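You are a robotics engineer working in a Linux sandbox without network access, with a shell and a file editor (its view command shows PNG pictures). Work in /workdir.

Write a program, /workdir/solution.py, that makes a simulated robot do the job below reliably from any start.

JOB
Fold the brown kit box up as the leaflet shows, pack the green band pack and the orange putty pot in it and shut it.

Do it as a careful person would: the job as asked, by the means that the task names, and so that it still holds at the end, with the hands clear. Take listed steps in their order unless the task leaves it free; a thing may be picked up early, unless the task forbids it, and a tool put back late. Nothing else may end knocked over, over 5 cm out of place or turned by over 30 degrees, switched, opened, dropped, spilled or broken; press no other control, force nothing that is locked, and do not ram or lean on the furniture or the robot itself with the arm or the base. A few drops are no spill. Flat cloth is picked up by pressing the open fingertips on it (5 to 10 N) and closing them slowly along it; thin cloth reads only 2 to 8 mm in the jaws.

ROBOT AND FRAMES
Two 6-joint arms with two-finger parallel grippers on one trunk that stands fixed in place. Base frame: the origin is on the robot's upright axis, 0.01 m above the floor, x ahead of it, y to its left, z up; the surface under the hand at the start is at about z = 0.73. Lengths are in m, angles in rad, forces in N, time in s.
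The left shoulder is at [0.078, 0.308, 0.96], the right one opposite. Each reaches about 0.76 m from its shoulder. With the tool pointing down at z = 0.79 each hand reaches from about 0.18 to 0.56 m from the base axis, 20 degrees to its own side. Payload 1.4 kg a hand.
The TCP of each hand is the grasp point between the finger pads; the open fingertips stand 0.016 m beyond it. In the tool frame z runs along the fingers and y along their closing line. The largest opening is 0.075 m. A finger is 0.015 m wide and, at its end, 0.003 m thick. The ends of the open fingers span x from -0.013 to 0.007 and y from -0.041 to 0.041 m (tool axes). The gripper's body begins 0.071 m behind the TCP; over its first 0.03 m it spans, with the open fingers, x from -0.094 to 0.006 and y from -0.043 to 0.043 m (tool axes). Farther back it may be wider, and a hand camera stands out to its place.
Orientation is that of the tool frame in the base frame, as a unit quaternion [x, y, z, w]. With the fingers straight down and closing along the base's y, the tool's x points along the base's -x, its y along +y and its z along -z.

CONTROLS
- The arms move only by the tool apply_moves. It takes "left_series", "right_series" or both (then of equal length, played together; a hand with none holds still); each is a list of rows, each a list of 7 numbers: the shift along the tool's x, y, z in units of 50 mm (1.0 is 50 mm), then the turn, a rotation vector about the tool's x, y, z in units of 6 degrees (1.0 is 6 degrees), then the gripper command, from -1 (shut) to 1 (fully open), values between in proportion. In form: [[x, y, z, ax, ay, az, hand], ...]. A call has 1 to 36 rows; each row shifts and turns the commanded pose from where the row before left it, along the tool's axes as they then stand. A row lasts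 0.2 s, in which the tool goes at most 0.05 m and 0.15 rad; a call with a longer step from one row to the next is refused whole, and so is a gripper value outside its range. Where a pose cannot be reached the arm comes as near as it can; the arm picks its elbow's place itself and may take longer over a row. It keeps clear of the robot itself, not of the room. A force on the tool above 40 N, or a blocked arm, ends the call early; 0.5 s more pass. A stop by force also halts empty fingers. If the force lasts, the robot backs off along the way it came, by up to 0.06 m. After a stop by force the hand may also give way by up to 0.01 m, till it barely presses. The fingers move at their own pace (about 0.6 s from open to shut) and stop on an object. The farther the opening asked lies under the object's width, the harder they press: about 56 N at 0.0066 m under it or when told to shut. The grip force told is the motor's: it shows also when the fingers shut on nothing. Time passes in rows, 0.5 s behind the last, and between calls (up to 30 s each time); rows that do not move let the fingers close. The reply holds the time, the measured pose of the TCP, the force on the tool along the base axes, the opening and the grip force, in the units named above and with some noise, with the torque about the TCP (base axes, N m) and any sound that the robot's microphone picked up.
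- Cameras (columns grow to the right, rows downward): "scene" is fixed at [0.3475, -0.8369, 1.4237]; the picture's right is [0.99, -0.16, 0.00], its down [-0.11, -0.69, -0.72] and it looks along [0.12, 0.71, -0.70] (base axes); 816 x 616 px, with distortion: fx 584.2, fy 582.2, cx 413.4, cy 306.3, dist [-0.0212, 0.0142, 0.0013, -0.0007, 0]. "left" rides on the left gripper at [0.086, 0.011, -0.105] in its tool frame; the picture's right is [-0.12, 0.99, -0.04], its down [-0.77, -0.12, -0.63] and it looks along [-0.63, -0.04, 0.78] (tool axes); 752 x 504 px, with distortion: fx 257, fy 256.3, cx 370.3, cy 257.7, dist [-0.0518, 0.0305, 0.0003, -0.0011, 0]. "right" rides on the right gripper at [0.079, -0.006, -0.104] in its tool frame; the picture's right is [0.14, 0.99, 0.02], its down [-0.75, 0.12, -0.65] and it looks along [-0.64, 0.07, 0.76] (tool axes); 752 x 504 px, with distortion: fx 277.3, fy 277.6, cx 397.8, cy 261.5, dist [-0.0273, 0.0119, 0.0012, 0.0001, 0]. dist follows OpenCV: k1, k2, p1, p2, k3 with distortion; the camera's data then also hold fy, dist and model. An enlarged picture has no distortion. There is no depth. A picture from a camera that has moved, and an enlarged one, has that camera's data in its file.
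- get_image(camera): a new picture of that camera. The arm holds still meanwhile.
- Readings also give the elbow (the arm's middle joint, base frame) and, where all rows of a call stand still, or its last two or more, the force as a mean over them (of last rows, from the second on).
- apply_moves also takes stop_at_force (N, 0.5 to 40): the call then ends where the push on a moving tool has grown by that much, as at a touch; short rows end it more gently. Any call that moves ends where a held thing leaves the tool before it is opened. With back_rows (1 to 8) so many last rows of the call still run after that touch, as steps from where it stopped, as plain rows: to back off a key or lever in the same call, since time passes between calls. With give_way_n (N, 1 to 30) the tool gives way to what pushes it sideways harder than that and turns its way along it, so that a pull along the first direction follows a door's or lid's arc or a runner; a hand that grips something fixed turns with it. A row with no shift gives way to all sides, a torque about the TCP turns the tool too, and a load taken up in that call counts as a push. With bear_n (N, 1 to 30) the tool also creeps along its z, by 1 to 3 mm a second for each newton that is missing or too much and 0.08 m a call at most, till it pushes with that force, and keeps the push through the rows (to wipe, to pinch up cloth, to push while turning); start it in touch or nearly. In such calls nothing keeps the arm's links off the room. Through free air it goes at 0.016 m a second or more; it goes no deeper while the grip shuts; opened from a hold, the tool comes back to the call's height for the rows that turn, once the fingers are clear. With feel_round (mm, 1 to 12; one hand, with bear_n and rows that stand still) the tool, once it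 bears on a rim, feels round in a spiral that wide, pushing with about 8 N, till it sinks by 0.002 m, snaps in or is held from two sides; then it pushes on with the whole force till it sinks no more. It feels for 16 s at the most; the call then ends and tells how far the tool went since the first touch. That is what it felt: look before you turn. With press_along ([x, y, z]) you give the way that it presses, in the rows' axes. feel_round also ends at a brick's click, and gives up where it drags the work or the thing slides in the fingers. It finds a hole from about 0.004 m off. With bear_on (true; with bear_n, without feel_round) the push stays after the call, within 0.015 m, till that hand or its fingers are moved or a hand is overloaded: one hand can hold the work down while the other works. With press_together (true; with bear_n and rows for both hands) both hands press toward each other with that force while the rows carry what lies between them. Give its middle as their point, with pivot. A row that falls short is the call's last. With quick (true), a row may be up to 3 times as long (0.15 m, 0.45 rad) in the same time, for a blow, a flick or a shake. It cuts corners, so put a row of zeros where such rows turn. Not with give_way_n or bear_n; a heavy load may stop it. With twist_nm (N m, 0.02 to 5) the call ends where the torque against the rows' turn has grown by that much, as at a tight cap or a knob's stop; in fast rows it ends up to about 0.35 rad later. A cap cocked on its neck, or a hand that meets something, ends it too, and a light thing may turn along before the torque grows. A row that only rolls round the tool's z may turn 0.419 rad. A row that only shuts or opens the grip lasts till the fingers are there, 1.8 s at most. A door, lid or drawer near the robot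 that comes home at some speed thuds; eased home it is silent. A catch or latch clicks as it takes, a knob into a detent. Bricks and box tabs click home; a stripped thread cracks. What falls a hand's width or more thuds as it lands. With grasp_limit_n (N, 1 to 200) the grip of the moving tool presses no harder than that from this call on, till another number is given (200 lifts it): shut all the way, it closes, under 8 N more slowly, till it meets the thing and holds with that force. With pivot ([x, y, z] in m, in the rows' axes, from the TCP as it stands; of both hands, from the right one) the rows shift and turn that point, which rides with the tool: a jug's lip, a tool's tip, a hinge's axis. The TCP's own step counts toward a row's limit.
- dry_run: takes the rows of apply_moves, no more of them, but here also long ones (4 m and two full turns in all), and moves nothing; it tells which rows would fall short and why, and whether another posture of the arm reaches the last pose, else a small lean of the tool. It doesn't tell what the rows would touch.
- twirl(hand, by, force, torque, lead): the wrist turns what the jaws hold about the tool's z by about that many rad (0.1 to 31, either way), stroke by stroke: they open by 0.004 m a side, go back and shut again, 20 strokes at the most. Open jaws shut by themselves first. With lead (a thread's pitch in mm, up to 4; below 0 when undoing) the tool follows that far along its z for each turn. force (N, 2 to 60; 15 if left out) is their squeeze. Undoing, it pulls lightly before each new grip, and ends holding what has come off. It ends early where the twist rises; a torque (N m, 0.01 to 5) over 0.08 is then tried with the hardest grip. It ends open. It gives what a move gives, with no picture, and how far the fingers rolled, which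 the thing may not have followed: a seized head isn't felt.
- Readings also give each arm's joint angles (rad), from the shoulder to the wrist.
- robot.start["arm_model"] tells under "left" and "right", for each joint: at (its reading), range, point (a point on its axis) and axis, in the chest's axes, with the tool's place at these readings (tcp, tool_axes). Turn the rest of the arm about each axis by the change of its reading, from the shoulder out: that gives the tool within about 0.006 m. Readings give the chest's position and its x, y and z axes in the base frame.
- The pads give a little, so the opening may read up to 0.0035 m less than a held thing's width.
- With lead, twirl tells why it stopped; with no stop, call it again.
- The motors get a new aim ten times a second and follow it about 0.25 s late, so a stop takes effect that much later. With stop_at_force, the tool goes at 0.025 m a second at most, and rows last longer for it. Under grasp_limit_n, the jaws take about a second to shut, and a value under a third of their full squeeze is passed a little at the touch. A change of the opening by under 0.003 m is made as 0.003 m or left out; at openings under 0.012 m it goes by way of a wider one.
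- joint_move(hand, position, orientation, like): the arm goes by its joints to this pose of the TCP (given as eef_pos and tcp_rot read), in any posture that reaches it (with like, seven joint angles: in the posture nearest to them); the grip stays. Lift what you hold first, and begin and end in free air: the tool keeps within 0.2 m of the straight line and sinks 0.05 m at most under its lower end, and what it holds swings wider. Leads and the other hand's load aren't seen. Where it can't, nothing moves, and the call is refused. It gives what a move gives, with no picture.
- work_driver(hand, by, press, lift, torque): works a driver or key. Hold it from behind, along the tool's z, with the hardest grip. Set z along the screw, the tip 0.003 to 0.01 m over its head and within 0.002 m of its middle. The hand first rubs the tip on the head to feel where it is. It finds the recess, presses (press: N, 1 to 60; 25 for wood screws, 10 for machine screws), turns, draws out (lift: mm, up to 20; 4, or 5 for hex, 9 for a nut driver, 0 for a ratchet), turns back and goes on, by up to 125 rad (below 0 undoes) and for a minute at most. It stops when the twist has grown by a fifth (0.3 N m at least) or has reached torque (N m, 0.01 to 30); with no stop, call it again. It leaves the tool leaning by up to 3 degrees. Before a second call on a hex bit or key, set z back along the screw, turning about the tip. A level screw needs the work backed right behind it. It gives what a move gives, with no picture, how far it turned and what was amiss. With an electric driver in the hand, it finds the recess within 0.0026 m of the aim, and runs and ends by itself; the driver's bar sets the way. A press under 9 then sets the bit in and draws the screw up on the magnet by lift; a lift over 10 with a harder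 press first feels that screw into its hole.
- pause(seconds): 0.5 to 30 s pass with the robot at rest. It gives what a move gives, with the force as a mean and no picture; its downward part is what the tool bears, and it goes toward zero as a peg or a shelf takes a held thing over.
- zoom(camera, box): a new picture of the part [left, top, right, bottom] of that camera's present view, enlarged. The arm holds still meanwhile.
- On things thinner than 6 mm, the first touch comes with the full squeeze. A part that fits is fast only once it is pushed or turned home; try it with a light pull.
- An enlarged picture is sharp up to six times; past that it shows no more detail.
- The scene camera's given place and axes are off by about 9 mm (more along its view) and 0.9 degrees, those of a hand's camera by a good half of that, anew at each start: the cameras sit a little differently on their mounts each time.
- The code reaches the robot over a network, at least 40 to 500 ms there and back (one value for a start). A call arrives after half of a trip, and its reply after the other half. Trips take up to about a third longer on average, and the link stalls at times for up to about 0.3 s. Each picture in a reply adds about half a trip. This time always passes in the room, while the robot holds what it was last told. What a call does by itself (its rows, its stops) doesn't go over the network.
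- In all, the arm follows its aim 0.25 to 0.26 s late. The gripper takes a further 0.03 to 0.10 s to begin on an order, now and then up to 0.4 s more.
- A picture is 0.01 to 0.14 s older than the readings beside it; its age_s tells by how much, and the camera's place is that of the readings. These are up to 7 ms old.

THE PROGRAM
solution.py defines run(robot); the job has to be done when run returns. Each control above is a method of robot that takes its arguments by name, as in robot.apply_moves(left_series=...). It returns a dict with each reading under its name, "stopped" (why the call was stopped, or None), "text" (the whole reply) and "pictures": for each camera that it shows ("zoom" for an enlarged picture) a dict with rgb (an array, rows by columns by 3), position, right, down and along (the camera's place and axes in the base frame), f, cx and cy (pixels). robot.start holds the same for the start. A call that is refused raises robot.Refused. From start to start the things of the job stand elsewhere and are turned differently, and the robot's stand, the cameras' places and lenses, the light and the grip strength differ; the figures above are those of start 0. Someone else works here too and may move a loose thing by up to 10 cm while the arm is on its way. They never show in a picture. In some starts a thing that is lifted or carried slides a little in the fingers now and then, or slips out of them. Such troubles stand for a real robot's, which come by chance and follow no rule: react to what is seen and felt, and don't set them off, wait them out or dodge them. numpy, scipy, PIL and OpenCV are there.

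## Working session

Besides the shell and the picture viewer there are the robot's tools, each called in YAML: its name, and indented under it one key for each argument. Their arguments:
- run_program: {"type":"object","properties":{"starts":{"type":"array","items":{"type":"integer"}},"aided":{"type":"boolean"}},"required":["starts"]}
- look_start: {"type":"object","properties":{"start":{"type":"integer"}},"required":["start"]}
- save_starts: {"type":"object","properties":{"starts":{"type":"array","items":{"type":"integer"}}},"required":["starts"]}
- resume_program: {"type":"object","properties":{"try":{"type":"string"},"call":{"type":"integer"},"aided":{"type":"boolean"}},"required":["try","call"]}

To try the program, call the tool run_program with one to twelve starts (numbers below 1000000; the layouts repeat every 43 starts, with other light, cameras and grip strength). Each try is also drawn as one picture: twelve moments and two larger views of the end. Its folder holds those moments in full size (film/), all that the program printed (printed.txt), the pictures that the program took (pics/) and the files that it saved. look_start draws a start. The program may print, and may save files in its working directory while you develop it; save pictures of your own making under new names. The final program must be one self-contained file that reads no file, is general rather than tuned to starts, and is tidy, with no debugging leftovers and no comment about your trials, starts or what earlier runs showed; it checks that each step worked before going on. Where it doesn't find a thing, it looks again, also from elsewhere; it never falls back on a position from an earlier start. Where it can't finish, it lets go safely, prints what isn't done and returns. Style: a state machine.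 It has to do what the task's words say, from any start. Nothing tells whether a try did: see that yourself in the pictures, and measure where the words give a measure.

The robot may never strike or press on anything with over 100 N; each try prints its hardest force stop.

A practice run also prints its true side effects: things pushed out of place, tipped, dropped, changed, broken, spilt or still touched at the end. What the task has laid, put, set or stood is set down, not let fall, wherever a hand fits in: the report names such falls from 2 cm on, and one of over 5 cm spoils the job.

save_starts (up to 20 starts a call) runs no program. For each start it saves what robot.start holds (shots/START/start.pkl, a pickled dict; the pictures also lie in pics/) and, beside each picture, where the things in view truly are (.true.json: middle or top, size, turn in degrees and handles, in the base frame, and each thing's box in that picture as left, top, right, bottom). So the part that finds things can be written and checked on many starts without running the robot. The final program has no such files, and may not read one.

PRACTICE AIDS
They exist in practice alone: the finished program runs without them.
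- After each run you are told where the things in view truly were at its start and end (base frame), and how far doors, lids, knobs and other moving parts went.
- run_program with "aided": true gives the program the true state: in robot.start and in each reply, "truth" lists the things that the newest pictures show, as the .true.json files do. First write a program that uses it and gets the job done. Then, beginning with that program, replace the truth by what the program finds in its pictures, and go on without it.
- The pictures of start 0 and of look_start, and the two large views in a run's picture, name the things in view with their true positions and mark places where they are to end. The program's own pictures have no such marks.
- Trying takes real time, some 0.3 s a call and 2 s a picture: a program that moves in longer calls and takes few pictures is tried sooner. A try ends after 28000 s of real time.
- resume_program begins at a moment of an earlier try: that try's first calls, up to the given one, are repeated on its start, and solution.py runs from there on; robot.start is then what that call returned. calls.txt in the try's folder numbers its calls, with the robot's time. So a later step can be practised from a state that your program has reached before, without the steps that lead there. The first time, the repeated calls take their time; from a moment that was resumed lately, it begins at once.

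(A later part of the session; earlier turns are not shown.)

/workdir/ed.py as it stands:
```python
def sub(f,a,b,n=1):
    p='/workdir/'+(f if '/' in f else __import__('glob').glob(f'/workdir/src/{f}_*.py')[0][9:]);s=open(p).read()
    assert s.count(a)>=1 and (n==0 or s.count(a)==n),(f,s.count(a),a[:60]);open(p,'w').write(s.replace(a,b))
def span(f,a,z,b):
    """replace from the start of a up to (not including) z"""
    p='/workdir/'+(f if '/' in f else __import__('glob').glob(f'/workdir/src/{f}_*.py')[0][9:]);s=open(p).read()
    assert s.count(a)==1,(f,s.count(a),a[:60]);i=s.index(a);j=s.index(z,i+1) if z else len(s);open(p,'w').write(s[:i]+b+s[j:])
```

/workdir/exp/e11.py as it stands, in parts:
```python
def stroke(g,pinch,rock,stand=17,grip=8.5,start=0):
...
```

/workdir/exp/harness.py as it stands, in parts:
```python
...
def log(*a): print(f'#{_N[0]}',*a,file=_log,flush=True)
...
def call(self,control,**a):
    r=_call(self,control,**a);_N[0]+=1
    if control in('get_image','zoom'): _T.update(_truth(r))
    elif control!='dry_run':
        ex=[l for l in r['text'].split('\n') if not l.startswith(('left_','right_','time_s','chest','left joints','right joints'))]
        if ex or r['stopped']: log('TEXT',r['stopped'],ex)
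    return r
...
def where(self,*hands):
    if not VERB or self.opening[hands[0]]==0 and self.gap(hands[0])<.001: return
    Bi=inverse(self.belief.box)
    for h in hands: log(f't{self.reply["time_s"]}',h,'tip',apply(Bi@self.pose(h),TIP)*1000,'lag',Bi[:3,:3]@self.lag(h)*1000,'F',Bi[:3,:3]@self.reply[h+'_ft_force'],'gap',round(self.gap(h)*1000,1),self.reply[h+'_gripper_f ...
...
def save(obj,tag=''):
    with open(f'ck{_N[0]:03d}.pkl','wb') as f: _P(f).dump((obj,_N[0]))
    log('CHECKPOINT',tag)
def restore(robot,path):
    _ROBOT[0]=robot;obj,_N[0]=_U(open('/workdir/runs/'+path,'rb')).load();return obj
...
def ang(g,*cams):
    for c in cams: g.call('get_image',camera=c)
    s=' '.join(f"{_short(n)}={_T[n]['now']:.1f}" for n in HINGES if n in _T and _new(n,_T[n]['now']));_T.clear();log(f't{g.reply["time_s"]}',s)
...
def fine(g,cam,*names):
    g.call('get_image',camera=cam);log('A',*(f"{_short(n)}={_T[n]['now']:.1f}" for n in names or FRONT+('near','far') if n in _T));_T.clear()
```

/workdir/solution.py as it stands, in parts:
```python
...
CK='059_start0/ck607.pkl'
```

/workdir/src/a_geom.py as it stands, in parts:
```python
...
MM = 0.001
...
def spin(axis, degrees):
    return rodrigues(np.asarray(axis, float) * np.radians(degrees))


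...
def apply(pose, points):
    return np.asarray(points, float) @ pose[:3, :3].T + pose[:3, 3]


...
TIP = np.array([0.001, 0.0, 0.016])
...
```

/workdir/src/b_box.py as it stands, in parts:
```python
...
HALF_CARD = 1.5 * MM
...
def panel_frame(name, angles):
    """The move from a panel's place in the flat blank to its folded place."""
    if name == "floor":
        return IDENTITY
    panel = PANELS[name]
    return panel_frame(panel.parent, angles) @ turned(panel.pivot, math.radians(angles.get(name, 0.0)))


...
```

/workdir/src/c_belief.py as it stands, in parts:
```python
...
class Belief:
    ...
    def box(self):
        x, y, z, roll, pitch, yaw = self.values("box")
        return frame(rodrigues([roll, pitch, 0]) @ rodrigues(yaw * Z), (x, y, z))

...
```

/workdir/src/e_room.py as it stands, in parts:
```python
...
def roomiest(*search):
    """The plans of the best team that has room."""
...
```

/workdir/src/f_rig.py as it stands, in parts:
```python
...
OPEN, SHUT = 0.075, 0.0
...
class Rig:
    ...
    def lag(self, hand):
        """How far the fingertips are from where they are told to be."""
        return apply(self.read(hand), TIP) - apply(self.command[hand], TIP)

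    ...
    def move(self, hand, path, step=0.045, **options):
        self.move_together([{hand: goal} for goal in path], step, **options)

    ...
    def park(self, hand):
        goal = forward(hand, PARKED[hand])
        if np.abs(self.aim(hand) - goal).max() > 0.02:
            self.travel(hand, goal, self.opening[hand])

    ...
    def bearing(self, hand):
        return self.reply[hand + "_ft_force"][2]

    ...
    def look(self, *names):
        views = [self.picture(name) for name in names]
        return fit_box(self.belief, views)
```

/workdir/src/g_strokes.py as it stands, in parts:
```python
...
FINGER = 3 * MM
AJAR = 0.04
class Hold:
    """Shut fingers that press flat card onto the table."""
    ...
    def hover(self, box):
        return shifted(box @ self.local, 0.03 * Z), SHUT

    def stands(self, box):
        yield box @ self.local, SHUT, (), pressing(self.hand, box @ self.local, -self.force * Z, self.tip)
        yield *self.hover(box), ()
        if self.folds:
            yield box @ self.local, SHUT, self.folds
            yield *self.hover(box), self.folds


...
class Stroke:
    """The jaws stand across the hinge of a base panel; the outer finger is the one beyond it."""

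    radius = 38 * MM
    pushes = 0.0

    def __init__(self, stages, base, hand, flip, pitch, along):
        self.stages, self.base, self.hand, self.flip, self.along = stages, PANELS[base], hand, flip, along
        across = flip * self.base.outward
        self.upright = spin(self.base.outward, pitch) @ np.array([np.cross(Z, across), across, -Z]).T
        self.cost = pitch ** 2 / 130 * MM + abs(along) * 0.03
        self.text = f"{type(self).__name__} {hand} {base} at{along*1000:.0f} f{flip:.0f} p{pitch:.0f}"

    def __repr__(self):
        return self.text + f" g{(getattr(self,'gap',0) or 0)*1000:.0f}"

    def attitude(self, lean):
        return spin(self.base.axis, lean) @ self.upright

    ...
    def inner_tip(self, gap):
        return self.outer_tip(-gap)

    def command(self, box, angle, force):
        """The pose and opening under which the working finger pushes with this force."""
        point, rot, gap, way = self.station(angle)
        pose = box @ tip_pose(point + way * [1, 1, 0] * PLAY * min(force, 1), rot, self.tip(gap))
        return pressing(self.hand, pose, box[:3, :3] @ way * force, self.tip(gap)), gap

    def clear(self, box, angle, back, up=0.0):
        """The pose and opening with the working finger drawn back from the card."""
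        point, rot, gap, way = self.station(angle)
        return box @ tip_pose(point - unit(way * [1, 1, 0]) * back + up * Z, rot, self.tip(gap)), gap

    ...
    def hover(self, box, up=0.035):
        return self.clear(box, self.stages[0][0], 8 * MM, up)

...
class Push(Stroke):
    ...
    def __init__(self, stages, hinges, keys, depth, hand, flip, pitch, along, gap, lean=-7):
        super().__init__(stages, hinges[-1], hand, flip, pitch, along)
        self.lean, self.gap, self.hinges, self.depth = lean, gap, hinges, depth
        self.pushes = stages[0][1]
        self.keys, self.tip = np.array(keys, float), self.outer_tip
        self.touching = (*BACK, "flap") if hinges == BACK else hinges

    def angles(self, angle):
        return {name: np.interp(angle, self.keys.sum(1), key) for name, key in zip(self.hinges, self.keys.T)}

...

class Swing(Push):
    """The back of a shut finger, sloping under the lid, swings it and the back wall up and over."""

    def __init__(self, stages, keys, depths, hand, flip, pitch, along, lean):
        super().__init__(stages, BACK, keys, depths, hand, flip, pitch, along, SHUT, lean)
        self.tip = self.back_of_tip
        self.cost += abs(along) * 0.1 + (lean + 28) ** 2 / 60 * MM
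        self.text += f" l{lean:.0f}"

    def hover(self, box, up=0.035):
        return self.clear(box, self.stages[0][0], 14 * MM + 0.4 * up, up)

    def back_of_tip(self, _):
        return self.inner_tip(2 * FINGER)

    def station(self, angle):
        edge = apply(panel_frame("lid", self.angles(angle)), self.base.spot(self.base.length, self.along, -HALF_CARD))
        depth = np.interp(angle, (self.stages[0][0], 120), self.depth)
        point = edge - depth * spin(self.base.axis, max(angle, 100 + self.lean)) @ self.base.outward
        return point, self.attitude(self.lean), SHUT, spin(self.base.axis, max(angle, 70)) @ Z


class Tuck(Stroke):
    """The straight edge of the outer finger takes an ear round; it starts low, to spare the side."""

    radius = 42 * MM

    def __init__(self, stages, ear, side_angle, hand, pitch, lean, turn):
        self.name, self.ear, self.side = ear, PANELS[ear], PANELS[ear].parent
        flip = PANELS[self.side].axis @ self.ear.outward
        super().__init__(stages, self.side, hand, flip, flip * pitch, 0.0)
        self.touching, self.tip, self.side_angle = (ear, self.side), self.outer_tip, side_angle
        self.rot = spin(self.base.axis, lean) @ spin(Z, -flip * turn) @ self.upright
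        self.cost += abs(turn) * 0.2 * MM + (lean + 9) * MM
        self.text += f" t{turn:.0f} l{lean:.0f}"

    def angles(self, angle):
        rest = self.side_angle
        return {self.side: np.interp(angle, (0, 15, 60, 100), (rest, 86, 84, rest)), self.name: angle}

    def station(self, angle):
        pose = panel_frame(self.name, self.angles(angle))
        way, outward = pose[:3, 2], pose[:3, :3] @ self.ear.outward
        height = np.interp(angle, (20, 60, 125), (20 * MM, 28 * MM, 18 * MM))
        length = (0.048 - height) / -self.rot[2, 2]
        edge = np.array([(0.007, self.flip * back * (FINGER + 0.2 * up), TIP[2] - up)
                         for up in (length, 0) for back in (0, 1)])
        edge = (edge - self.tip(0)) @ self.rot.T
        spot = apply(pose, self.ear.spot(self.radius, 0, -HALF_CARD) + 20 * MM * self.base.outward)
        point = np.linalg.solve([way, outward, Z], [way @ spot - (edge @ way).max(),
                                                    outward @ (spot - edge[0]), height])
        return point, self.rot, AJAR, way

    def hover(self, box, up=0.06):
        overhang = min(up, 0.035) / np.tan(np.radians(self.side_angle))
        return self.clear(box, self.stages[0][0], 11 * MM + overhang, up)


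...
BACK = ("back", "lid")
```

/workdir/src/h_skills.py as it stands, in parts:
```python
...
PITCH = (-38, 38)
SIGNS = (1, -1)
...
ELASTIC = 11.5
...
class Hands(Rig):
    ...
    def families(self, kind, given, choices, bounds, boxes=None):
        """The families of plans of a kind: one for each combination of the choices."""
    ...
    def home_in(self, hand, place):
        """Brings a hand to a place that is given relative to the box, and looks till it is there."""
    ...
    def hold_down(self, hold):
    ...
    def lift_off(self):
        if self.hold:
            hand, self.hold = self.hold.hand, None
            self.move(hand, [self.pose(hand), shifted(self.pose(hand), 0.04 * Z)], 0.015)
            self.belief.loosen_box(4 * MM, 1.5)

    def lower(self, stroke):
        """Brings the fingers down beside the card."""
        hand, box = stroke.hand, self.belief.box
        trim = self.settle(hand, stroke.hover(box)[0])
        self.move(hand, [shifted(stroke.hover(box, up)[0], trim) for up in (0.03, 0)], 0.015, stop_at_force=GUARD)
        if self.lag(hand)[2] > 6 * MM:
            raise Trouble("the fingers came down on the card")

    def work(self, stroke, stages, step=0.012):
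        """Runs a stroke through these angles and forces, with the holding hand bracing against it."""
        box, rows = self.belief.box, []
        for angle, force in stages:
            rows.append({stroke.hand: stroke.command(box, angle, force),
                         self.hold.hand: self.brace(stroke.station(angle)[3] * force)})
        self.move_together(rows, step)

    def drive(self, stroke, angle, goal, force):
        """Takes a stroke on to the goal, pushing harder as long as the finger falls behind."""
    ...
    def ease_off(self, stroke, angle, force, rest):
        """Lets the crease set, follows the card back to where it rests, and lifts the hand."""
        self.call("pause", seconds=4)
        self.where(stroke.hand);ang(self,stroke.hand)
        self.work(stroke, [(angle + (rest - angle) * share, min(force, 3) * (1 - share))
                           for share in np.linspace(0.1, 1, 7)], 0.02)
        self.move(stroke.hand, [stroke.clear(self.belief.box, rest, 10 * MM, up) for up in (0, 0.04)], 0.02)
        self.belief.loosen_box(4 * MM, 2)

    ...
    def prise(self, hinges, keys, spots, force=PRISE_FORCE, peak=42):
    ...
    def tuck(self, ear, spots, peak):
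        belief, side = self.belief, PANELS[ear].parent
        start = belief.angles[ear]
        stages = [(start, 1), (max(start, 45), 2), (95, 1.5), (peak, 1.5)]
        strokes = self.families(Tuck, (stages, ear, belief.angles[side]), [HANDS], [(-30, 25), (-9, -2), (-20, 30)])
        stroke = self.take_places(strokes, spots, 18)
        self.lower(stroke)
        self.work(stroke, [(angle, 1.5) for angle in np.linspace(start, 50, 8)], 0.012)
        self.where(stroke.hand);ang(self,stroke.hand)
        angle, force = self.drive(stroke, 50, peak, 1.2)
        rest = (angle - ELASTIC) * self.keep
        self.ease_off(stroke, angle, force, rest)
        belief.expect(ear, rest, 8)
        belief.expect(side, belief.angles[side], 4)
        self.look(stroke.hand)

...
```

```bash
cd /workdir && python3 - <<'E'
from ed import *
sub('g',"""        self.rot = spin(self.base.axis, lean) @ spin(Z, -flip * turn) @ self.upright
""","""        self.lean, self.turned = lean, spin(Z, -flip * turn) @ self.upright
""")
span('g',"        height = np.interp(angle, (20, 60, 125)","    def hover(self, box, up=0.06)","""        rot = spin(self.base.axis, np.interp(angle, (110, 155), (self.lean, 6))) @ self.turned
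        height = np.interp(angle, (20, 60, 125, 155), (20 * MM, 28 * MM, 18 * MM, 14 * MM))
        length = (0.048 - height) / -rot[2, 2]
        edge = np.array([(0.007, self.flip * back * (FINGER + 0.2 * up), TIP[2] - up)
                         for up in (length, 0) for back in (0, 1)])
        edge = (edge - self.tip(0)) @ rot.T
        spot = apply(pose, self.ear.spot(self.radius, 0, -HALF_CARD) + 20 * MM * self.base.outward)
        point = np.linalg.solve([way, outward, Z], [way @ spot - (edge @ way).max(),
                                                    outward @ (spot - edge[0]), height])
        return point, rot, AJAR, way

""")
span('h',"        self.work(stroke, [(angle, 1.5) for angle in np.linspace(start, 50, 8)], 0.012)","        rest = (angle - ELASTIC)","""        if start < 50:
            self.work(stroke, [(angle, 1.5) for angle in np.linspace(start, 50, 8)], 0.012)
        self.where(stroke.hand);ang(self,stroke.hand)
        angle, force = self.drive(stroke, max(start, 50), peak, 1.2)
""")
E
cat > exp/e18.py <<'E'
def main(robot):
    g=restore(robot,CK);b=g.belief;g.call('pause',seconds=.5)
    for e in('far back ear','near back ear'): g.tuck(e,((-65,65),(-20,55)),157);save(g)
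E
./mk exp/e18.py 054_start0/ck580.pkl
```

```text
(no output)
```

resume_program:
  try: "054_start0"
  call: 580
  aided: true

```text
start 0: the program ran to its end; ended at 1055 s after 73 calls; force stops 0; side effects: kit box is still touched; picture: runs/062_start0/film.png
truly, at the start (base frame, m): brown kit box middle [0.387, -0.178, 0.732], turned -168.0 degrees; green band pack middle [0.556, 0.026, 0.749], turned 94.0 degrees; brown kit box inside top [0.388, -0.18, 0.733], turned -168.0 degrees; orange putty pot middle [0.591, -0.101, 0.752], turned 96.0 degrees; blue lead middle [0.452, 0.393, 0.743]; brown kit box right side middle [0.272, -0.202, 0.732], turned to -0.0 degrees (shut 90.0, open 0.0); red lead middle [0.452, 0.361, 0.743]; brown kit box back wall middle [0.409, -0.284, 0.732], turned to 0.0 degrees (shut 90.0, open 0.0); brown kit box right back ear middle [0.294, -0.307, 0.732], turned to -0.0 degrees (shut 90.0, open 0.0); black lead middle [0.453, 0.33, 0.743]; brown kit box front wall middle [0.366, -0.072, 0.732], turned to 0.1 degrees (shut 90.0, open 0.0); brown kit box right front ear middle [0.25, -0.097, 0.732], turned to 0.1 degrees (shut 90.0, open 0.0); blue plug middle [0.223, 0.39, 0.747], turned 90.0 degrees; red plug middle [0.224, 0.359, 0.747], turned -88.0 degrees; yellow lead middle [0.453, 0.299, 0.743]; brown kit box wall top middle [0.36, -0.043, 0.732], turned to 0.0 degrees (shut 90.0, open 0.0)
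truly, at the end (base frame, m): brown kit box middle [0.381, -0.004, 0.732], turned -177.0 degrees; green band pack middle [0.556, 0.026, 0.749], turned 94.0 degrees; brown kit box inside top [0.381, -0.006, 0.733], turned -177.0 degrees; orange putty pot middle [0.591, -0.101, 0.752], turned 96.0 degrees; brown kit box inner wall middle [0.376, 0.07, 0.759], turned to 91.5 degrees (shut 90.0, open 0.0); brown kit box front wall middle [0.376, 0.078, 0.758], turned to 89.5 degrees (shut 90.0, open 0.0); brown kit box right back ear middle [0.322, -0.082, 0.759], turned to 96.9 degrees (shut 90.0, open 0.0); brown kit box wall top middle [0.376, 0.074, 0.785], turned to 87.7 degrees (shut 90.0, open 0.0); brown kit box left side middle [0.472, 0.001, 0.758], turned to 89.1 degrees (shut 90.0, open 0.0); brown kit box back wall middle [0.387, -0.112, 0.732], turned to 0.0 degrees (shut 90.0, open 0.0); brown kit box right front ear middle [0.314, 0.071, 0.759], turned to 89.6 degrees (shut 90.0, open 0.0); brown kit box left back ear middle [0.448, -0.075, 0.759], turned to 97.2 degrees (shut 90.0, open 0.0); brown kit box right side middle [0.289, -0.009, 0.758], turned to 89.1 degrees (shut 90.0, open 0.0); brown kit box lid middle [0.393, -0.215, 0.732], turned to -0.0 degrees (shut 90.0, open 0.0); brown kit box right lid wing middle [0.308, -0.223, 0.752], turned to 95.3 degrees (shut 90.0, open 0.0); suction unit middle [0.324, 0.179, 0.789], turned -179.0 degrees
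truly, parts that move: brown kit box right side turns from 90 (shut) to 0 (open) degrees: -0 at the start, -0 to 89.2 on the way, 89.1 at the end; brown kit box back wall turns from 90 (shut) to 0 (open) degrees: 0 at the start, 0 to 0 on the way, 0 at the end; brown kit box right back ear turns from 90 (shut) to 0 (open) degrees: -0 at the start, -0 to 164.2 on the way, 96.9 at the end; brown kit box front wall turns from 90 (shut) to 0 (open) degrees: 0.1 at the start, 0.1 to 89.5 on the way, 89.5 at the end; brown kit box right front ear turns from 90 (shut) to 0 (open) degrees: 0.1 at the start, 0.1 to 89.6 on the way, 89.6 at the end; brown kit box wall top turns from 90 (shut) to 0 (open) degrees: 0 at the start, 0 to 87.7 on the way, 87.7 at the end; brown kit box lid turns from 90 (shut) to 0 (open) degrees: 0 at the start, 0 to 0 on the way, -0 at the end; brown kit box lid flap turns from 90 (shut) to 0 (open) degrees: 103.7 at the start, 103.7 to 103.7 on the way, 103.7 at the end
```

```bash
cd /workdir && ./L
```

```text
/workdir/runs/062_start0
#581 roomiest -1.7 46 Tuck right far at0 f1 p14 t1 l-9 g0 Hold left [-38 9] lean [-28 -1] x [-0.5 -0.8]
#585 fit l111/131 box [373 -11 736] 2.8 d [-11 -4 4] 0 front=90/90 rim=88/88 inner=91/92 flap=104 near=89/89 nfe=90/90 nbe=73/72 nw=95/95 far=89/89 ffe=90 fbe=72/72 fw=95
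#593 fit r94/107 box [372 -3 736] 3.1 d [-9 2 4] 0 
#595 fit r83/95 box [371 -2 736] 3.5 d [-10 3 4] 0 
#598 t985.8 right tip [37.9 -108.1 30.9] lag [0.8 -2.8 0.2] F [-1.2 -0.8 2.8] gap 39.1 0.0 tilt [8.7 -13.6] 
#600 drive 88 88 1.2 3 fbe=94.7 | 104 103 1.2 0 fbe=111.9 | 119 120 1.3 3 fbe=127.7 | 136 138 1.2 2 fbe=145.4 | 154 153 1.0 2 fbe=161.5 | 157 156 1.1 2 fbe=164.1
#612 t999.2 right tip [52.8 -39 11.7] lag [-7.3 -2.6 -4.7] F [-0.4 -0.9 -1.6] gap 39.1 0.0 tilt [-6 -14.4] 
#616 fit r68/84 box [369 -5 736] 3.4 d [-12 0 4] 0 far=86/89 fbe=97/97
#616 CHECKPOINT 
#616 roomiest 3.2 34 Tuck right near at0 f-1 p-21 t17 l-5 g0 Hold left [9 19] lean [-4 18] x [-1 -0]
#620 fit l123/147 box [368 -7 736] 2.6 d [-13 -3 4] 0 
#630 fit r90/94 box [371 -1 736] 2.8 d [-10 3 4] 0 
#632 fit r82/95 box [371 -1 736] 3.0 d [-10 3 4] 0 
#635 t1037.3 right tip [-43.8 -101.1 30.6] lag [-3.4 -2 0.2] F [0.4 -1.1 2.6] gap 39.1 0.0 tilt [1.7 -19.3] 
#637 drive 89 88 1.2 1 nbe=97.6 | 104 104 1.3 1 nbe=112.0 | 120 119 1.3 1 nbe=125.7 | 135 134 1.4 1 nbe=140.5 | 150 150 1.5 4 nbe=156.5 | 157 158 1.5 5 nbe=164.2
#649 t1050.8 right tip [-56 -34.5 14.7] lag [3.6 -3.9 -1] F [-1.7 -2.5 2.3] gap 39.1 0.0 tilt [12.6 -19.3] 
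#653 fit r83/91 box [372 -4 736] 2.9 d [-9 0 4] 0 nbe=97/97
#653 CHECKPOINT 
```

```bash
cd /workdir && python3 - <<'E'
from ed import *
sub('g',"""            yield box @ self.local, SHUT, self.folds
            yield *self.hover(box), self.folds
""","""            yield box @ self.local, SHUT, self.folds
""")
sub('g',"depth = np.interp(angle, (self.stages[0][0], 120), self.depth)","depth = np.interp(angle, *self.depth)")
sub('g',"max(angle, 100 + self.lean)) @ self.base.outward","max(angle, 100 + self.lean)) @ self.base.outward")
E
cat > exp/e17.py <<'E'
def main(robot):
    g=restore(robot,CK);h='left';o='right';b=g.belief;g.call('pause',seconds=.5);yy=b.box[:3,1]
    N=('back','lid','flap','near wing','far wing','near back ear')
    g.lift_off();g.hold_down(Hold(h,18,(),-.015,.036,0,0,15))
    g.holds=lambda *a:g.families(lambda: g.hold, (), [], [])
    for _ in range(3):
        g.prise(BACK,[(0,0),(8,12),(16,22)],None,7,38)
        if b.angles['lid']+b.angles['back']>10: break
    def swing(keys,depths,end):
        now=[b.angles[n] for n in BACK];st=sum(now)
        s,=roomiest(g.families(Swing,([(st,1.5),(90,1),(end,1)],[now]+keys,depths),[['right'],SIGNS],[PITCH,(-.05,.05),(-38,-28)]));g.home_in(o,s.hover);g.lower(s);return s,st
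    del g.holds;save(g)
    s,st=swing([(18,26),(47,40),(58,40),(90,30)],((88,98),(.022,.115)),120)
    for a0,a1 in((st,25),(25,45),(45,65),(65,88),(88,98),(98,110),(110,120)):
        g.work(s,[(a,np.interp(a,(25,60,90,120),(2.5,.7,.7,2))) for a in np.linspace(a0,a1,6)],.02);log(g.lag(o)*1000);fine(g,'scene',*N);fine(g,'left',*N)
    g.call('pause',seconds=4)
    g.work(s,[(a,0) for a in np.linspace(120,98,6)],.02);g.move(o,[s.clear(b.box,98,bk,up) for bk,up in((.04,.02),(.11,.08),(.13,.16))],.02)
    g.look('scene');save(g)
E
./mk exp/e17.py 062_start0/ck653.pkl
```

```text
(no output)
```

resume_program:
  try: "062_start0"
  call: 653
  aided: true

```text
start 0: the program ran to its end; ended at 1073 s after 12 calls; force stops 0; side effects: kit box is still touched; picture: runs/063_start0/film.png
truly, at the start (base frame, m): brown kit box middle [0.387, -0.178, 0.732], turned -168.0 degrees; green band pack middle [0.556, 0.026, 0.749], turned 94.0 degrees; brown kit box inside top [0.388, -0.18, 0.733], turned -168.0 degrees; orange putty pot middle [0.591, -0.101, 0.752], turned 96.0 degrees; blue lead middle [0.452, 0.393, 0.743]; brown kit box right side middle [0.272, -0.202, 0.732], turned to -0.0 degrees (shut 90.0, open 0.0); red lead middle [0.452, 0.361, 0.743]; brown kit box back wall middle [0.409, -0.284, 0.732], turned to 0.0 degrees (shut 90.0, open 0.0); brown kit box right back ear middle [0.294, -0.307, 0.732], turned to -0.0 degrees (shut 90.0, open 0.0); black lead middle [0.453, 0.33, 0.743]; brown kit box front wall middle [0.366, -0.072, 0.732], turned to 0.1 degrees (shut 90.0, open 0.0); brown kit box right front ear middle [0.25, -0.097, 0.732], turned to 0.1 degrees (shut 90.0, open 0.0); blue plug middle [0.223,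 0.39, 0.747], turned 90.0 degrees; red plug middle [0.224, 0.359, 0.747], turned -88.0 degrees; yellow lead middle [0.453, 0.299, 0.743]; brown kit box wall top middle [0.36, -0.043, 0.732], turned to 0.0 degrees (shut 90.0, open 0.0)
truly, at the end (base frame, m): brown kit box middle [0.381, -0.004, 0.732], turned -177.0 degrees; green band pack middle [0.556, 0.026, 0.749], turned 94.0 degrees; brown kit box inside top [0.381, -0.006, 0.733], turned -177.0 degrees; orange putty pot middle [0.591, -0.101, 0.752], turned 96.0 degrees; brown kit box inner wall middle [0.376, 0.07, 0.759], turned to 91.5 degrees (shut 90.0, open 0.0); brown kit box front wall middle [0.376, 0.078, 0.758], turned to 89.5 degrees (shut 90.0, open 0.0); brown kit box wall top middle [0.376, 0.074, 0.785], turned to 87.7 degrees (shut 90.0, open 0.0); brown kit box right front ear middle [0.314, 0.071, 0.759], turned to 89.6 degrees (shut 90.0, open 0.0); brown kit box left front ear middle [0.439, 0.078, 0.759], turned to 89.6 degrees (shut 90.0, open 0.0); brown kit box right side middle [0.289, -0.009, 0.758], turned to 89.1 degrees (shut 90.0, open 0.0); brown kit box left side middle [0.472, 0.001, 0.758], turned to 89.1 degrees (shut 90.0, open 0.0); brown kit box right back ear middle [0.322, -0.082, 0.759], turned to 96.9 degrees (shut 90.0, open 0.0); brown kit box left back ear middle [0.448, -0.075, 0.759], turned to 97.2 degrees (shut 90.0, open 0.0); brown kit box back wall middle [0.387, -0.112, 0.732], turned to 0.0 degrees (shut 90.0, open 0.0); suction unit middle [0.324, 0.179, 0.789], turned -179.0 degrees; kit goods board middle [0.57, -0.02, 0.735], turned -80.0 degrees
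truly, parts that move: brown kit box right side turns from 90 (shut) to 0 (open) degrees: -0 at the start, -0 to 89.2 on the way, 89.1 at the end; brown kit box back wall turns from 90 (shut) to 0 (open) degrees: 0 at the start, 0 to 0 on the way, 0 at the end; brown kit box right back ear turns from 90 (shut) to 0 (open) degrees: -0 at the start, -0 to 164.2 on the way, 96.9 at the end; brown kit box front wall turns from 90 (shut) to 0 (open) degrees: 0.1 at the start, 0.1 to 89.5 on the way, 89.5 at the end; brown kit box right front ear turns from 90 (shut) to 0 (open) degrees: 0.1 at the start, 0.1 to 89.6 on the way, 89.6 at the end; brown kit box wall top turns from 90 (shut) to 0 (open) degrees: 0 at the start, 0 to 87.7 on the way, 87.7 at the end; brown kit box lid turns from 90 (shut) to 0 (open) degrees: 0 at the start, 0 to 0 on the way, -0 at the end; brown kit box lid flap turns from 90 (shut) to 0 (open) degrees: 103.7 at the start, 103.7 to 103.7 on the way, 103.7 at the end
```

```bash
cd /workdir && ./L
```

```text
/workdir/runs/063_start0
#658 fit l182/199 box [368 -6 736] 3.2 d [-13 -2 4] 0 front=90/90 rim=88/88 inner=91/92 flap=103 near=89/89 nfe=90/90 nbe=97/97 nw=96 far=89/89 ffe=90 fbe=97/97 fw=96
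#665 WHY (np.float64(-7.9), [(18, Prise right lid at15 f-1 p-0 g67), (-8, Hold left [-15 36] lean [-0 15] x [-1 0])])
#665 Traceback (most recent call last): >run:1705 >main:1731 >prise:1483 >take_places:1405 >roomiest:893
<run_path>.Trouble: the hands have no room for the next step
```

```bash
cd /workdir && sed -i 's/    g.lift_off();g.hold_down/    globals()["TIGHT"]=-.012;g.lift_off();g.hold_down/' exp/e17.py && ./mk exp/e17.py 062_start0/ck653.pkl
```

```text
(no output)
```

resume_program:
  try: "062_start0"
  call: 653
  aided: true

```text
start 0: the program ran to its end; ended at 1106 s after 35 calls; force stops 0; side effects: kit box is still touched; kit box flap is still touched; picture: runs/064_start0/film.png
truly, at the start (base frame, m): brown kit box middle [0.387, -0.178, 0.732], turned -168.0 degrees; green band pack middle [0.556, 0.026, 0.749], turned 94.0 degrees; brown kit box inside top [0.388, -0.18, 0.733], turned -168.0 degrees; orange putty pot middle [0.591, -0.101, 0.752], turned 96.0 degrees; blue lead middle [0.452, 0.393, 0.743]; brown kit box right side middle [0.272, -0.202, 0.732], turned to -0.0 degrees (shut 90.0, open 0.0); red lead middle [0.452, 0.361, 0.743]; brown kit box back wall middle [0.409, -0.284, 0.732], turned to 0.0 degrees (shut 90.0, open 0.0); brown kit box right back ear middle [0.294, -0.307, 0.732], turned to -0.0 degrees (shut 90.0, open 0.0); black lead middle [0.453, 0.33, 0.743]; brown kit box front wall middle [0.366, -0.072, 0.732], turned to 0.1 degrees (shut 90.0, open 0.0); brown kit box right front ear middle [0.25, -0.097, 0.732], turned to 0.1 degrees (shut 90.0, open 0.0); blue plug middle [0.223, 0.39, 0.747], turned 90.0 degrees; red plug middle [0.224, 0.359, 0.747], turned -88.0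 degrees; yellow lead middle [0.453, 0.299, 0.743]; brown kit box wall top middle [0.36, -0.043, 0.732], turned to 0.0 degrees (shut 90.0, open 0.0)
truly, at the end (base frame, m): brown kit box middle [0.387, -0.004, 0.732], turned -173.0 degrees; green band pack middle [0.556, 0.026, 0.749], turned 94.0 degrees; brown kit box inside top [0.388, -0.005, 0.733], turned -173.0 degrees; orange putty pot middle [0.591, -0.101, 0.752], turned 96.0 degrees; brown kit box inner wall middle [0.378, 0.07, 0.759], turned to 91.6 degrees (shut 90.0, open 0.0); brown kit box lid flap middle [0.424, -0.298, 0.752], turned to 67.3 degrees (shut 90.0, open 0.0); brown kit box front wall middle [0.377, 0.077, 0.758], turned to 89.5 degrees (shut 90.0, open 0.0); brown kit box wall top middle [0.378, 0.074, 0.785], turned to 87.7 degrees (shut 90.0, open 0.0); brown kit box right front ear middle [0.316, 0.066, 0.759], turned to 89.6 degrees (shut 90.0, open 0.0); brown kit box left front ear middle [0.44, 0.082, 0.759], turned to 89.6 degrees (shut 90.0, open 0.0); brown kit box right side middle [0.296, -0.015, 0.758], turned to 89.1 degrees (shut 90.0, open 0.0); brown kit box lid middle [0.414, -0.213, 0.732], turned to -0.0 degrees (shut 90.0, open 0.0); brown kit box left side middle [0.479, 0.008, 0.758], turned to 89.1 degrees (shut 90.0, open 0.0); brown kit box right back ear middle [0.334, -0.086, 0.759], turned to 96.8 degrees (shut 90.0, open 0.0); brown kit box right lid wing middle [0.33, -0.227, 0.752], turned to 95.3 degrees (shut 90.0, open 0.0); brown kit box left lid wing middle [0.499, -0.206, 0.752], turned to 94.8 degrees (shut 90.0, open 0.0)
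truly, parts that move: brown kit box right side turns from 90 (shut) to 0 (open) degrees: -0 at the start, -0 to 89.1 on the way, 89.1 at the end; brown kit box back wall turns from 90 (shut) to 0 (open) degrees: 0 at the start, 0 to 0 on the way, 0 at the end; brown kit box right back ear turns from 90 (shut) to 0 (open) degrees: -0 at the start, -0 to 96.9 on the way, 96.8 at the end; brown kit box front wall turns from 90 (shut) to 0 (open) degrees: 0.1 at the start, 0.1 to 89.5 on the way, 89.5 at the end; brown kit box right front ear turns from 90 (shut) to 0 (open) degrees: 0.1 at the start, 0.1 to 89.6 on the way, 89.6 at the end; brown kit box wall top turns from 90 (shut) to 0 (open) degrees: 0 at the start, 0 to 87.7 on the way, 87.7 at the end; brown kit box inner wall turns from 90 (shut) to 0 (open) degrees: 91.5 at the start, 91.5 to 91.6 on the way, 91.6 at the end; brown kit box left side turns from 90 (shut) to 0 (open) degrees: 89.1 at the start, 89.1 to 89.1 on the way, 89.1 at the end
```

```bash
cd /workdir && ./L
```

```text
/workdir/runs/064_start0
#658 fit l180/199 box [368 -6 736] 3.2 d [-13 -2 4] 0 front=90/90 rim=88/88 inner=91/92 flap=103 near=89/89 nfe=90/90 nbe=97/97 nw=96 far=89/89 ffe=90 fbe=97/97 fw=96
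#665 roomiest -7.9 34 Prise right lid at15 f-1 p2 g59 Hold left [-15 36] lean [-0 15] x [-1 0]
#667 fit r161/166 box [368 -6 736] 3.6 d [-13 -2 4] 1 
#672 t1083.4 right tip [-11.5 -265.8 1.3] lag [-3 -3.4 3.2] F [-2.3 -0 10.1] gap 58.9 0.0 tilt [-1.1 -6.3]
#673 t1085.2 right tip [-10.8 -254.9 2.9] lag [-1.2 -35 -4.3] F [4.3 -10 -0.3] gap 59.7 4.8 tilt [-1.8 -7]
#675 t1091.8 right tip [-9.1 -211.3 109.8] lag [-2 -18 -5.2] F [-0.1 -5.6 1.7] gap 59.3 2.1 tilt [-2.2 -9.3] lid=44.2
#679 fit r157/162 box [368 -6 736] 3.4 d [-13 -2 4] 0 lid=20/20
#679 CHECKPOINT 
#679 roomiest 20.4 0 Swing right lid at-0 f-1 p1 l-28 g0
#681 fit r127/153 box [371 -8 736] 4.1 d [-11 -4 4] 0 lid=9/10 flap=57/57
#683 fit r129/156 box [373 -7 736] 5.1 d [-11 -3 4] 0 
#685 fit r123/154 box [374 -6 736] 5.9 d [-12 -2 4] 0 flap=54/54
#688 TEXT stopped in row 4 (right hand): the force on the tool changed by as much as was asked; the commanded pose now lies on the row's line, as far along as the tool got ["stopped in row 4 (right hand): the force on the tool changed by as much as was asked; 
#688 Traceback (most recent call last): >run:1705 >main:1737 >swing:1735 >lower:1439 >move:986 >move_together:983
<run_path>.Trouble: a move was cut short
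```

```bash
cd /workdir && python3 - <<'E'
from ed import *
sub('g',"""    pushes = 0.0

""","""    pushes = 0.0
    lift = 0.04

""")
sub('g',"""        self.touching = (*BACK, "flap") if hinges == BACK else hinges
""","""        self.touching, self.lift = ((*BACK, "flap"), 0.1) if hinges == BACK else (hinges, 0.04)
""")
sub('h',"10 * MM, up) for up in (0, 0.04)], 0.02)","10 * MM, up) for up in (0, stroke.lift)], 0.02)")
sub('exp/e17.py',"[(0,0),(8,12),(16,22)],None,7,38","[(0,0),(0,90)],None,7,40")
E
./mk exp/e17.py 062_start0/ck653.pkl
```

```text
(no output)
```

resume_program:
  try: "062_start0"
  call: 653
  aided: true

```text
start 0: the program ran to its end; ended at 1131 s after 56 calls; force stops 0; side effects: kit box is still touched; picture: runs/065_start0/film.png
truly, at the start (base frame, m): brown kit box middle [0.387, -0.178, 0.732], turned -168.0 degrees; green band pack middle [0.556, 0.026, 0.749], turned 94.0 degrees; brown kit box inside top [0.388, -0.18, 0.733], turned -168.0 degrees; orange putty pot middle [0.591, -0.101, 0.752], turned 96.0 degrees; blue lead middle [0.452, 0.393, 0.743]; brown kit box right side middle [0.272, -0.202, 0.732], turned to -0.0 degrees (shut 90.0, open 0.0); red lead middle [0.452, 0.361, 0.743]; brown kit box back wall middle [0.409, -0.284, 0.732], turned to 0.0 degrees (shut 90.0, open 0.0); brown kit box right back ear middle [0.294, -0.307, 0.732], turned to -0.0 degrees (shut 90.0, open 0.0); black lead middle [0.453, 0.33, 0.743]; brown kit box front wall middle [0.366, -0.072, 0.732], turned to 0.1 degrees (shut 90.0, open 0.0); brown kit box right front ear middle [0.25, -0.097, 0.732], turned to 0.1 degrees (shut 90.0, open 0.0); blue plug middle [0.223, 0.39, 0.747], turned 90.0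 degrees; red plug middle [0.224, 0.359, 0.747], turned -88.0 degrees; yellow lead middle [0.453, 0.299, 0.743]; brown kit box wall top middle [0.36, -0.043, 0.732], turned to 0.0 degrees (shut 90.0, open 0.0)
truly, at the end (base frame, m): brown kit box middle [0.381, -0.003, 0.732], turned -177.0 degrees; green band pack middle [0.556, 0.026, 0.749], turned 94.0 degrees; brown kit box inside top [0.381, -0.005, 0.733], turned -177.0 degrees; orange putty pot middle [0.591, -0.101, 0.752], turned 96.0 degrees; brown kit box inner wall middle [0.376, 0.071, 0.759], turned to 91.6 degrees (shut 90.0, open 0.0); brown kit box front wall middle [0.376, 0.078, 0.758], turned to 89.5 degrees (shut 90.0, open 0.0); brown kit box wall top middle [0.376, 0.075, 0.785], turned to 87.7 degrees (shut 90.0, open 0.0); brown kit box right front ear middle [0.314, 0.071, 0.759], turned to 89.6 degrees (shut 90.0, open 0.0); brown kit box right side middle [0.289, -0.009, 0.758], turned to 89.1 degrees (shut 90.0, open 0.0); brown kit box left side middle [0.473, 0.002, 0.758], turned to 89.1 degrees (shut 90.0, open 0.0); brown kit box lid flap middle [0.391, -0.166, 0.901], turned to 103.6 degrees (shut 90.0, open 0.0); brown kit box right back ear middle [0.323, -0.082, 0.759], turned to 96.9 degrees (shut 90.0, open 0.0); brown kit box left back ear middle [0.448, -0.074, 0.759], turned to 97.2 degrees (shut 90.0, open 0.0); brown kit box back wall middle [0.387, -0.109, 0.744], turned to 27.2 degrees (shut 90.0, open 0.0); suction unit middle [0.324, 0.179, 0.789], turned -179.0 degrees; brown kit box lid middle [0.39, -0.16, 0.827], turned to 41.4 degrees (shut 90.0, open 0.0)
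truly, parts that move: brown kit box right side turns from 90 (shut) to 0 (open) degrees: -0 at the start, -0 to 89.1 on the way, 89.1 at the end; brown kit box back wall turns from 90 (shut) to 0 (open) degrees: 0 at the start, 0 to 58.2 on the way, 27.2 at the end; brown kit box right back ear turns from 90 (shut) to 0 (open) degrees: -0 at the start, -0 to 158 on the way, 96.9 at the end; brown kit box front wall turns from 90 (shut) to 0 (open) degrees: 0.1 at the start, 0.1 to 89.5 on the way, 89.5 at the end; brown kit box right front ear turns from 90 (shut) to 0 (open) degrees: 0.1 at the start, 0.1 to 89.6 on the way, 89.6 at the end; brown kit box wall top turns from 90 (shut) to 0 (open) degrees: 0 at the start, 0 to 87.7 on the way, 87.7 at the end; brown kit box inner wall turns from 90 (shut) to 0 (open) degrees: 91.5 at the start, 91.5 to 91.6 on the way, 91.6 at the end; brown kit box left side turns from 90 (shut) to 0 (open) degrees: 89.1 at the start, 89.1 to 89.1 on the way, 89.1 at the end
```

```bash
cd /workdir && ./L
```

```text
/workdir/runs/065_start0
#658 fit l175/197 box [368 -6 736] 3.2 d [-13 -2 4] 0 front=90/90 rim=88/88 inner=91/92 flap=103 near=89/89 nfe=90/90 nbe=97/97 nw=96 far=89/89 ffe=90 fbe=97/97 fw=96
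#665 roomiest -7.9 34 Prise right lid at15 f-1 p2 g59 Hold left [-15 36] lean [-0 15] x [-1 0]
#667 fit r159/162 box [368 -6 736] 3.6 d [-13 -2 4] 1 
#672 t1083.4 right tip [-10.7 -266.2 1] lag [-1.8 -4.1 3] F [-2.7 -1.1 10.7] gap 58.9 0.1 tilt [-1.4 -6.2]
#673 t1085.3 right tip [-10.3 -254.9 2.8] lag [-0.7 -34.9 -4.3] F [2.3 -9 2.2] gap 59.7 4.7 tilt [-1.9 -7]
#675 t1091.8 right tip [-8.2 -219 98.4] lag [-1.1 -26.6 -5.8] F [1.8 -9.5 3.5] gap 59.7 4.0 tilt [-2.5 -7.4] lid=39.0
#679 fit r165/169 box [367 -5 736] 3.5 d [-14 -1 4] 1 lid=17/17
#679 CHECKPOINT 
#679 roomiest 18.4 0 Swing right lid at0 f-1 p-0 l-30 g0
#681 fit r98/116 box [368 -8 736] 3.4 d [-13 -4 4] 0 
#685 [-2.8 -7.8 -5.8]
#686 A lid=25.8 flap=103.6 nw=95.3 fw=94.8 nbe=96.9
#687 A lid=25.8 flap=103.6 nw=95.3 fw=94.8 nbe=96.9
#688 [-1.8 -5.4 -6.2]
#689 A lid=34.8 flap=103.6 nw=95.3 fw=94.8 nbe=96.9
#690 A lid=34.9 flap=103.6 nw=95.3 fw=94.8 nbe=96.9
#691 [-1.1 -2.2 -4.9]
#692 A lid=45.2 flap=103.6 nw=95.3 fw=94.8 nbe=96.9
#693 A lid=45.2 flap=103.6 nw=95.3 fw=94.8 nbe=96.9
#694 [-2.7 -4.1 -2.2]
#695 A lid=51.7 flap=103.6 nw=95.3 fw=94.8 nbe=96.9
#696 A lid=51.7 flap=103.6 nw=95.3 fw=94.8 nbe=96.9
#697 [-6 -5.3 -0.8]
#698 A back=35.8 lid=71.9 flap=103.6 nw=95.3 fw=94.8 nbe=96.9
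#699 A back=35.8 lid=71.8 flap=103.6 nw=95.3 fw=94.8 nbe=96.9
#700 [-3.4 -12.6 -4.1]
#701 A back=42.6 lid=75.7 flap=103.6 nw=95.4 fw=95.0 nbe=124.5
#702 A back=42.7 lid=75.7 flap=103.6 nw=95.4 fw=95.0 nbe=125.4
#703 [-4.2 -9.1 -2.4]
#704 A back=57.8 lid=76.0 flap=103.6 nw=103.5 fw=102.9 nbe=157.3
#705 A back=57.8 lid=76.0 flap=103.6 nw=103.5 fw=102.9 nbe=157.4
#709 fit s65/114 box [369 -6 736] 3.6 d [-12 -3 4] 1 back=27/27
#709 CHECKPOINT 
```

```bash
cd /workdir && python3 - <<'E'
from ed import *
span('g',"class Swing(Push):","class Tuck(Stroke):",'''class Swing(Push):
    """The back of a shut finger, sloping under the lid, swings it and the back wall up and over.

    Each key gives the two angles, the finger's distance from the lid's edge in mm, and the hand's lean.
    """

    def __init__(self, stages, keys, hand, flip, pitch, along):
        keys = np.array(keys, float)
        super().__init__(stages, BACK, keys[:, :2], keys[:, 2] * MM, hand, flip, pitch, along, SHUT, keys[:, 3])
        self.tip = self.back_of_tip
        self.cost += abs(along) * 0.1

    def hover(self, box, up=0.035):
        return self.clear(box, self.stages[0][0], 14 * MM + 0.4 * up, up)

    def back_of_tip(self, _):
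        return self.inner_tip(2 * FINGER)

    def station(self, angle):
        edge = apply(panel_frame("lid", self.angles(angle)), self.base.spot(self.base.length, self.along, -HALF_CARD))
        depth, lean = (np.interp(angle, self.keys.sum(1), values) for values in (self.depth, self.lean))
        point = edge - depth * spin(self.base.axis, max(angle, 100 + lean)) @ self.base.outward
        return point, self.attitude(lean), SHUT, spin(self.base.axis, max(angle, 70)) @ Z


''')
E
cat > exp/e17.py <<'E'
def main(robot):
    g=restore(robot,CK);h='left';o='right';b=g.belief;g.call('pause',seconds=.5);yy=b.box[:3,1]
    N=('back','lid','flap','near wing','far wing','near back ear')
    def swing(keys,angles):
        s,=roomiest(g.families(Swing,([(a,1) for a in angles],keys),[['right'],SIGNS],[PITCH,(-.05,.05)]));g.home_in(o,s.hover);g.lower(s);return s
    now=[b.angles[n] for n in BACK];st=sum(now)
    s=swing([(*now,22,-28),(4,30,22,-35),(22,40,22,-58),(38,32,128,-58),(90,30,128,-35)],(st,62,70,120))
    for a0,a1 in((st,45),(45,62),(62,70),(70,95),(95,120)):
        g.work(s,[(a,np.interp(a,(25,60,70,120),(1.5,.5,.7,2))) for a in np.linspace(a0,a1,6)],.02);log(g.lag(o)*1000);fine(g,o,*N)
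    g.call('pause',seconds=4);fine(g,h,*N)
    g.work(s,[(a,0) for a in np.linspace(120,70,6)],.02);g.move(o,[s.clear(b.box,70,bk,up) for bk,up in((.05,.0),(.1,.08))],.02)
    g.lift_off();g.look('left');g.park(h);g.look('scene');save(g)
    now=[b.angles[n] for n in BACK];st=sum(now);assert now[0]>40
    s=swing([(*now,40,-45),(80,40,45,-25),(87,55,42,-20),(90,70,38,-15),(90,90,35,-10)],(st,120,180))
    for a0,a1 in((st,120),(120,142),(142,160),(160,170),(170,180)):
        g.move(o,[s.command(b.box,a,.5) for a in np.linspace(a0,a1,6)],.012);log(g.lag(o)*1000,g.bearing(o));fine(g,'scene',*N)
    save(g)
    g.move(o,[s.command(b.box,180,10)],.012);g.call('pause',seconds=4);log(g.lag(o)*1000,g.bearing(o));fine(g,'scene',*N)
    g.move(o,[s.clear(b.box,180,0,up) for up in(0,.06)],.012);fine(g,o,*N);g.park(o);g.call('pause',seconds=20);fine(g,'scene',*N)
E
./mk exp/e17.py 065_start0/ck679.pkl
```

```text
(no output)
```

resume_program:
  try: "065_start0"
  call: 679
  aided: true

```text
start 0: the program ran to its end; ended at 1196 s after 50 calls; force stops 0; side effects: none; picture: runs/066_start0/film.png
truly, at the start (base frame, m): brown kit box middle [0.387, -0.178, 0.732], turned -168.0 degrees; green band pack middle [0.556, 0.026, 0.749], turned 94.0 degrees; brown kit box inside top [0.388, -0.18, 0.733], turned -168.0 degrees; orange putty pot middle [0.591, -0.101, 0.752], turned 96.0 degrees; blue lead middle [0.452, 0.393, 0.743]; brown kit box right side middle [0.272, -0.202, 0.732], turned to -0.0 degrees (shut 90.0, open 0.0); red lead middle [0.452, 0.361, 0.743]; brown kit box back wall middle [0.409, -0.284, 0.732], turned to 0.0 degrees (shut 90.0, open 0.0); brown kit box right back ear middle [0.294, -0.307, 0.732], turned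 to -0.0 degrees (shut 90.0, open 0.0); black lead middle [0.453, 0.33, 0.743]; brown kit box front wall middle [0.366, -0.072, 0.732], turned to 0.1 degrees (shut 90.0, open 0.0); brown kit box right front ear middle [0.25, -0.097, 0.732], turned to 0.1 degrees (shut 90.0, open 0.0); blue plug middle [0.223, 0.39, 0.747], turned 90.0 degrees; red plug middle [0.224, 0.359, 0.747], turned -88.0 degrees; yellow lead middle [0.453, 0.299, 0.743]; brown kit box wall top middle [0.36, -0.043, 0.732], turned to 0.0 degrees (shut 90.0, open 0.0)
truly, at the end (base frame, m): brown kit box middle [0.376, 0.036, 0.732], turned -179.0 degrees; green band pack middle [0.556, 0.026, 0.749], turned 94.0 degrees; brown kit box inside top [0.376, 0.034, 0.733], turned -179.0 degrees; orange putty pot middle [0.591, -0.101, 0.752], turned 96.0 degrees; blue shorts middle [0.377, -0.625, 0.763], its own corners (two of the hem, then the upper outer ends) [[0.325, -0.616, 0.731], [0.333, -0.737, 0.731], [0.442, -0.748, 0.735], [0.466, -0.599, 0.733]], the middle of its top edge [0.395, -0.704, 0.731], 19% lying open; blue lead middle [0.452, 0.393, 0.743]; suction unit middle [0.324, 0.179, 0.789], turned -179.0 degrees; electrotherapy board middle [0.453, 0.27, 0.735], turned -179.0 degrees; brown kit box wall top middle [0.375, 0.114, 0.785], turned to 87.6 degrees (shut 90.0, open 0.0); brown kit box right front ear middle [0.312, 0.113, 0.758], turned to 89.6 degrees (shut 90.0, open 0.0); brown kit box front wall middle [0.375, 0.118, 0.758], turned to 89.5 degrees (shut 90.0, open 0.0); brown kit box inner wall middle [0.375, 0.111, 0.759], turned to 91.6 degrees (shut 90.0, open 0.0)
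truly, parts that move: brown kit box right side turns from 90 (shut) to 0 (open) degrees: -0 at the start, -0 to 89.9 on the way, 89.9 at the end; brown kit box back wall turns from 90 (shut) to 0 (open) degrees: 0 at the start, 0 to 90.7 on the way, 83.4 at the end; brown kit box right back ear turns from 90 (shut) to 0 (open) degrees: -0 at the start, -0 to 96.9 on the way, 91.2 at the end; brown kit box front wall turns from 90 (shut) to 0 (open) degrees: 0.1 at the start, 0.1 to 89.5 on the way, 89.5 at the end; brown kit box right front ear turns from 90 (shut) to 0 (open) degrees: 0.1 at the start, 0.1 to 89.6 on the way, 89.6 at the end; brown kit box wall top turns from 90 (shut) to 0 (open) degrees: 0 at the start, 0 to 87.7 on the way, 87.6 at the end; brown kit box inner wall turns from 90 (shut) to 0 (open) degrees: 91.5 at the start, 91.5 to 91.6 on the way, 91.6 at the end; brown kit box left side turns from 90 (shut) to 0 (open) degrees: 89.1 at the start, 89.1 to 89.9 on the way, 89.9 at the end
```

```bash
cd /workdir && ./L
```

```text
/workdir/runs/066_start0
#680 roomiest 4.7 9 Swing right lid at-1 f-1 p3 g0
#682 fit r82/102 box [368 -7 736] 3.3 d [-13 -3 4] 0 front=90/90 rim=88/88 inner=91/92 lid=17/17 flap=103/104 near=89/89 nfe=90/90 nbe=97/97 nw=95 far=89/89 ffe=90/90 fbe=97/97 fw=95/95
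#686 [-0.9 -7.1 -8.5]
#687 A lid=36.5 flap=103.6 nw=95.3 fw=94.8 nbe=96.9
#688 [0.6 -7.6 -7.1]
#689 A lid=41.0 flap=103.6 nw=95.3 fw=94.8 nbe=96.9
#690 [-1.9 -6.2 -4.6]
#691 A back=22.2 lid=56.5 flap=103.6 nw=95.3 fw=94.8 nbe=96.9
#692 [-3.1 -3.6 -1.7]
#693 A back=54.9 lid=49.9 nw=95.3 fw=94.8 nbe=96.9
#694 [-5.6 -1 -1.1]
#695 A back=84.2 lid=47.2 nw=95.3 fw=94.8 nbe=96.9
#697 A back=84.3 lid=47.2 nw=95.3 fw=94.8 nbe=96.9
#701 fit l109/197 box [367 -7 736] 3.0 d [-14 -3 4] 0 lid=26/26
#703 fit s66/74 box [369 -5 736] 1.6 d [-12 -1 4] -1 back=41/40
#703 CHECKPOINT 
#703 roomiest 21.1 0 Swing right lid at-0 f-1 p-0 g0
#705 fit r48/58 box [371 -7 736] 3.0 d [-10 -3 4] 0 
#707 fit r41/50 box [370 -7 736] 3.1 d [-11 -3 4] 0 
#711 [-1.5 -1.3 0.2] -0.2
#712 A back=67.0 lid=37.2 flap=103.6 nw=95.3 fw=94.8 nbe=96.6
#713 [-2.3 -1.5 1.7] 1.2
#714 A back=78.8 lid=47.1 flap=103.6 nw=95.3 fw=94.8 nbe=96.6
#715 [-0.5 2.1 1.7] 1.5
#716 A back=90.7 lid=58.6 flap=103.6 nw=95.3 fw=94.8 nbe=96.6
#717 [-1.1 2 2.5] 2.2
#718 A back=90.7 lid=73.2 flap=103.5 nw=95.3 fw=94.8 nbe=96.6
#719 [-1.3 2.1 3.5] 2.8
#720 A back=90.7 lid=89.0 flap=103.3 nw=95.3 fw=94.8 nbe=96.6
#720 CHECKPOINT 
#722 [-4.8 9.6 8.6] 10.0
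#723 A back=90.5 lid=92.5 flap=103.3 nw=95.3 fw=94.8 nbe=96.4
#725 A back=83.4 lid=62.9 flap=103.2 nw=95.3 fw=94.8 nbe=91.2
#729 A
```

```bash
cd /workdir && tail -12 runs/054_start0/solution.py; ./L 054 | grep -E "CHECK|roomiest" | cut -c1-170
```

```text
Rig.look=peek
Rig.hold=None
def fine(g,cam,*names):
    g.call('get_image',camera=cam);log('A',*(f"{_short(n)}={_T[n]['now']:.1f}" for n in names or FRONT+('near','far') if n in _T));_T.clear()
def main(robot):
    g=restore(robot,CK);h='left';o='right';b=g.belief;g.call('pause',seconds=.5);yy=b.box[:3,1]
    globals()['VERB']=0
    sp=((-65,65),(-230,-160));K=[(0,),(180,)]
    for n,p in(('near wing',165),('flap',178)):
        g.prise((n,),K,sp,8);save(g)
        g.push((n,),K,sp,p,6);save(g)
CK='053_start0/ck475.pkl'
#476 roomiest 14.4 19 Prise right near wing at-17 f-1 p-24 g74 Hold left [4 -191] lean [-15 23] x [-1 0.1]
#502 CHECKPOINT 
#502 roomiest 9.2 19 Push right near wing at-33 f-1 p-29 g54 Hold left [4 -191] lean [-15 23] x [-1 0.1]
#521 CHECKPOINT 
#521 roomiest 18.7 -5 Prise right flap at-3 f-1 p4 g41 Hold left [4 -191] lean [-15 23] x [-1 0.1]
#535 CHECKPOINT 
#535 roomiest 6.5 19 Push right flap at9 f-1 p6 g40 Hold left [-36 -160] lean [-16 16] x [-0.9 -0.2]
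#580 CHECKPOINT 
```

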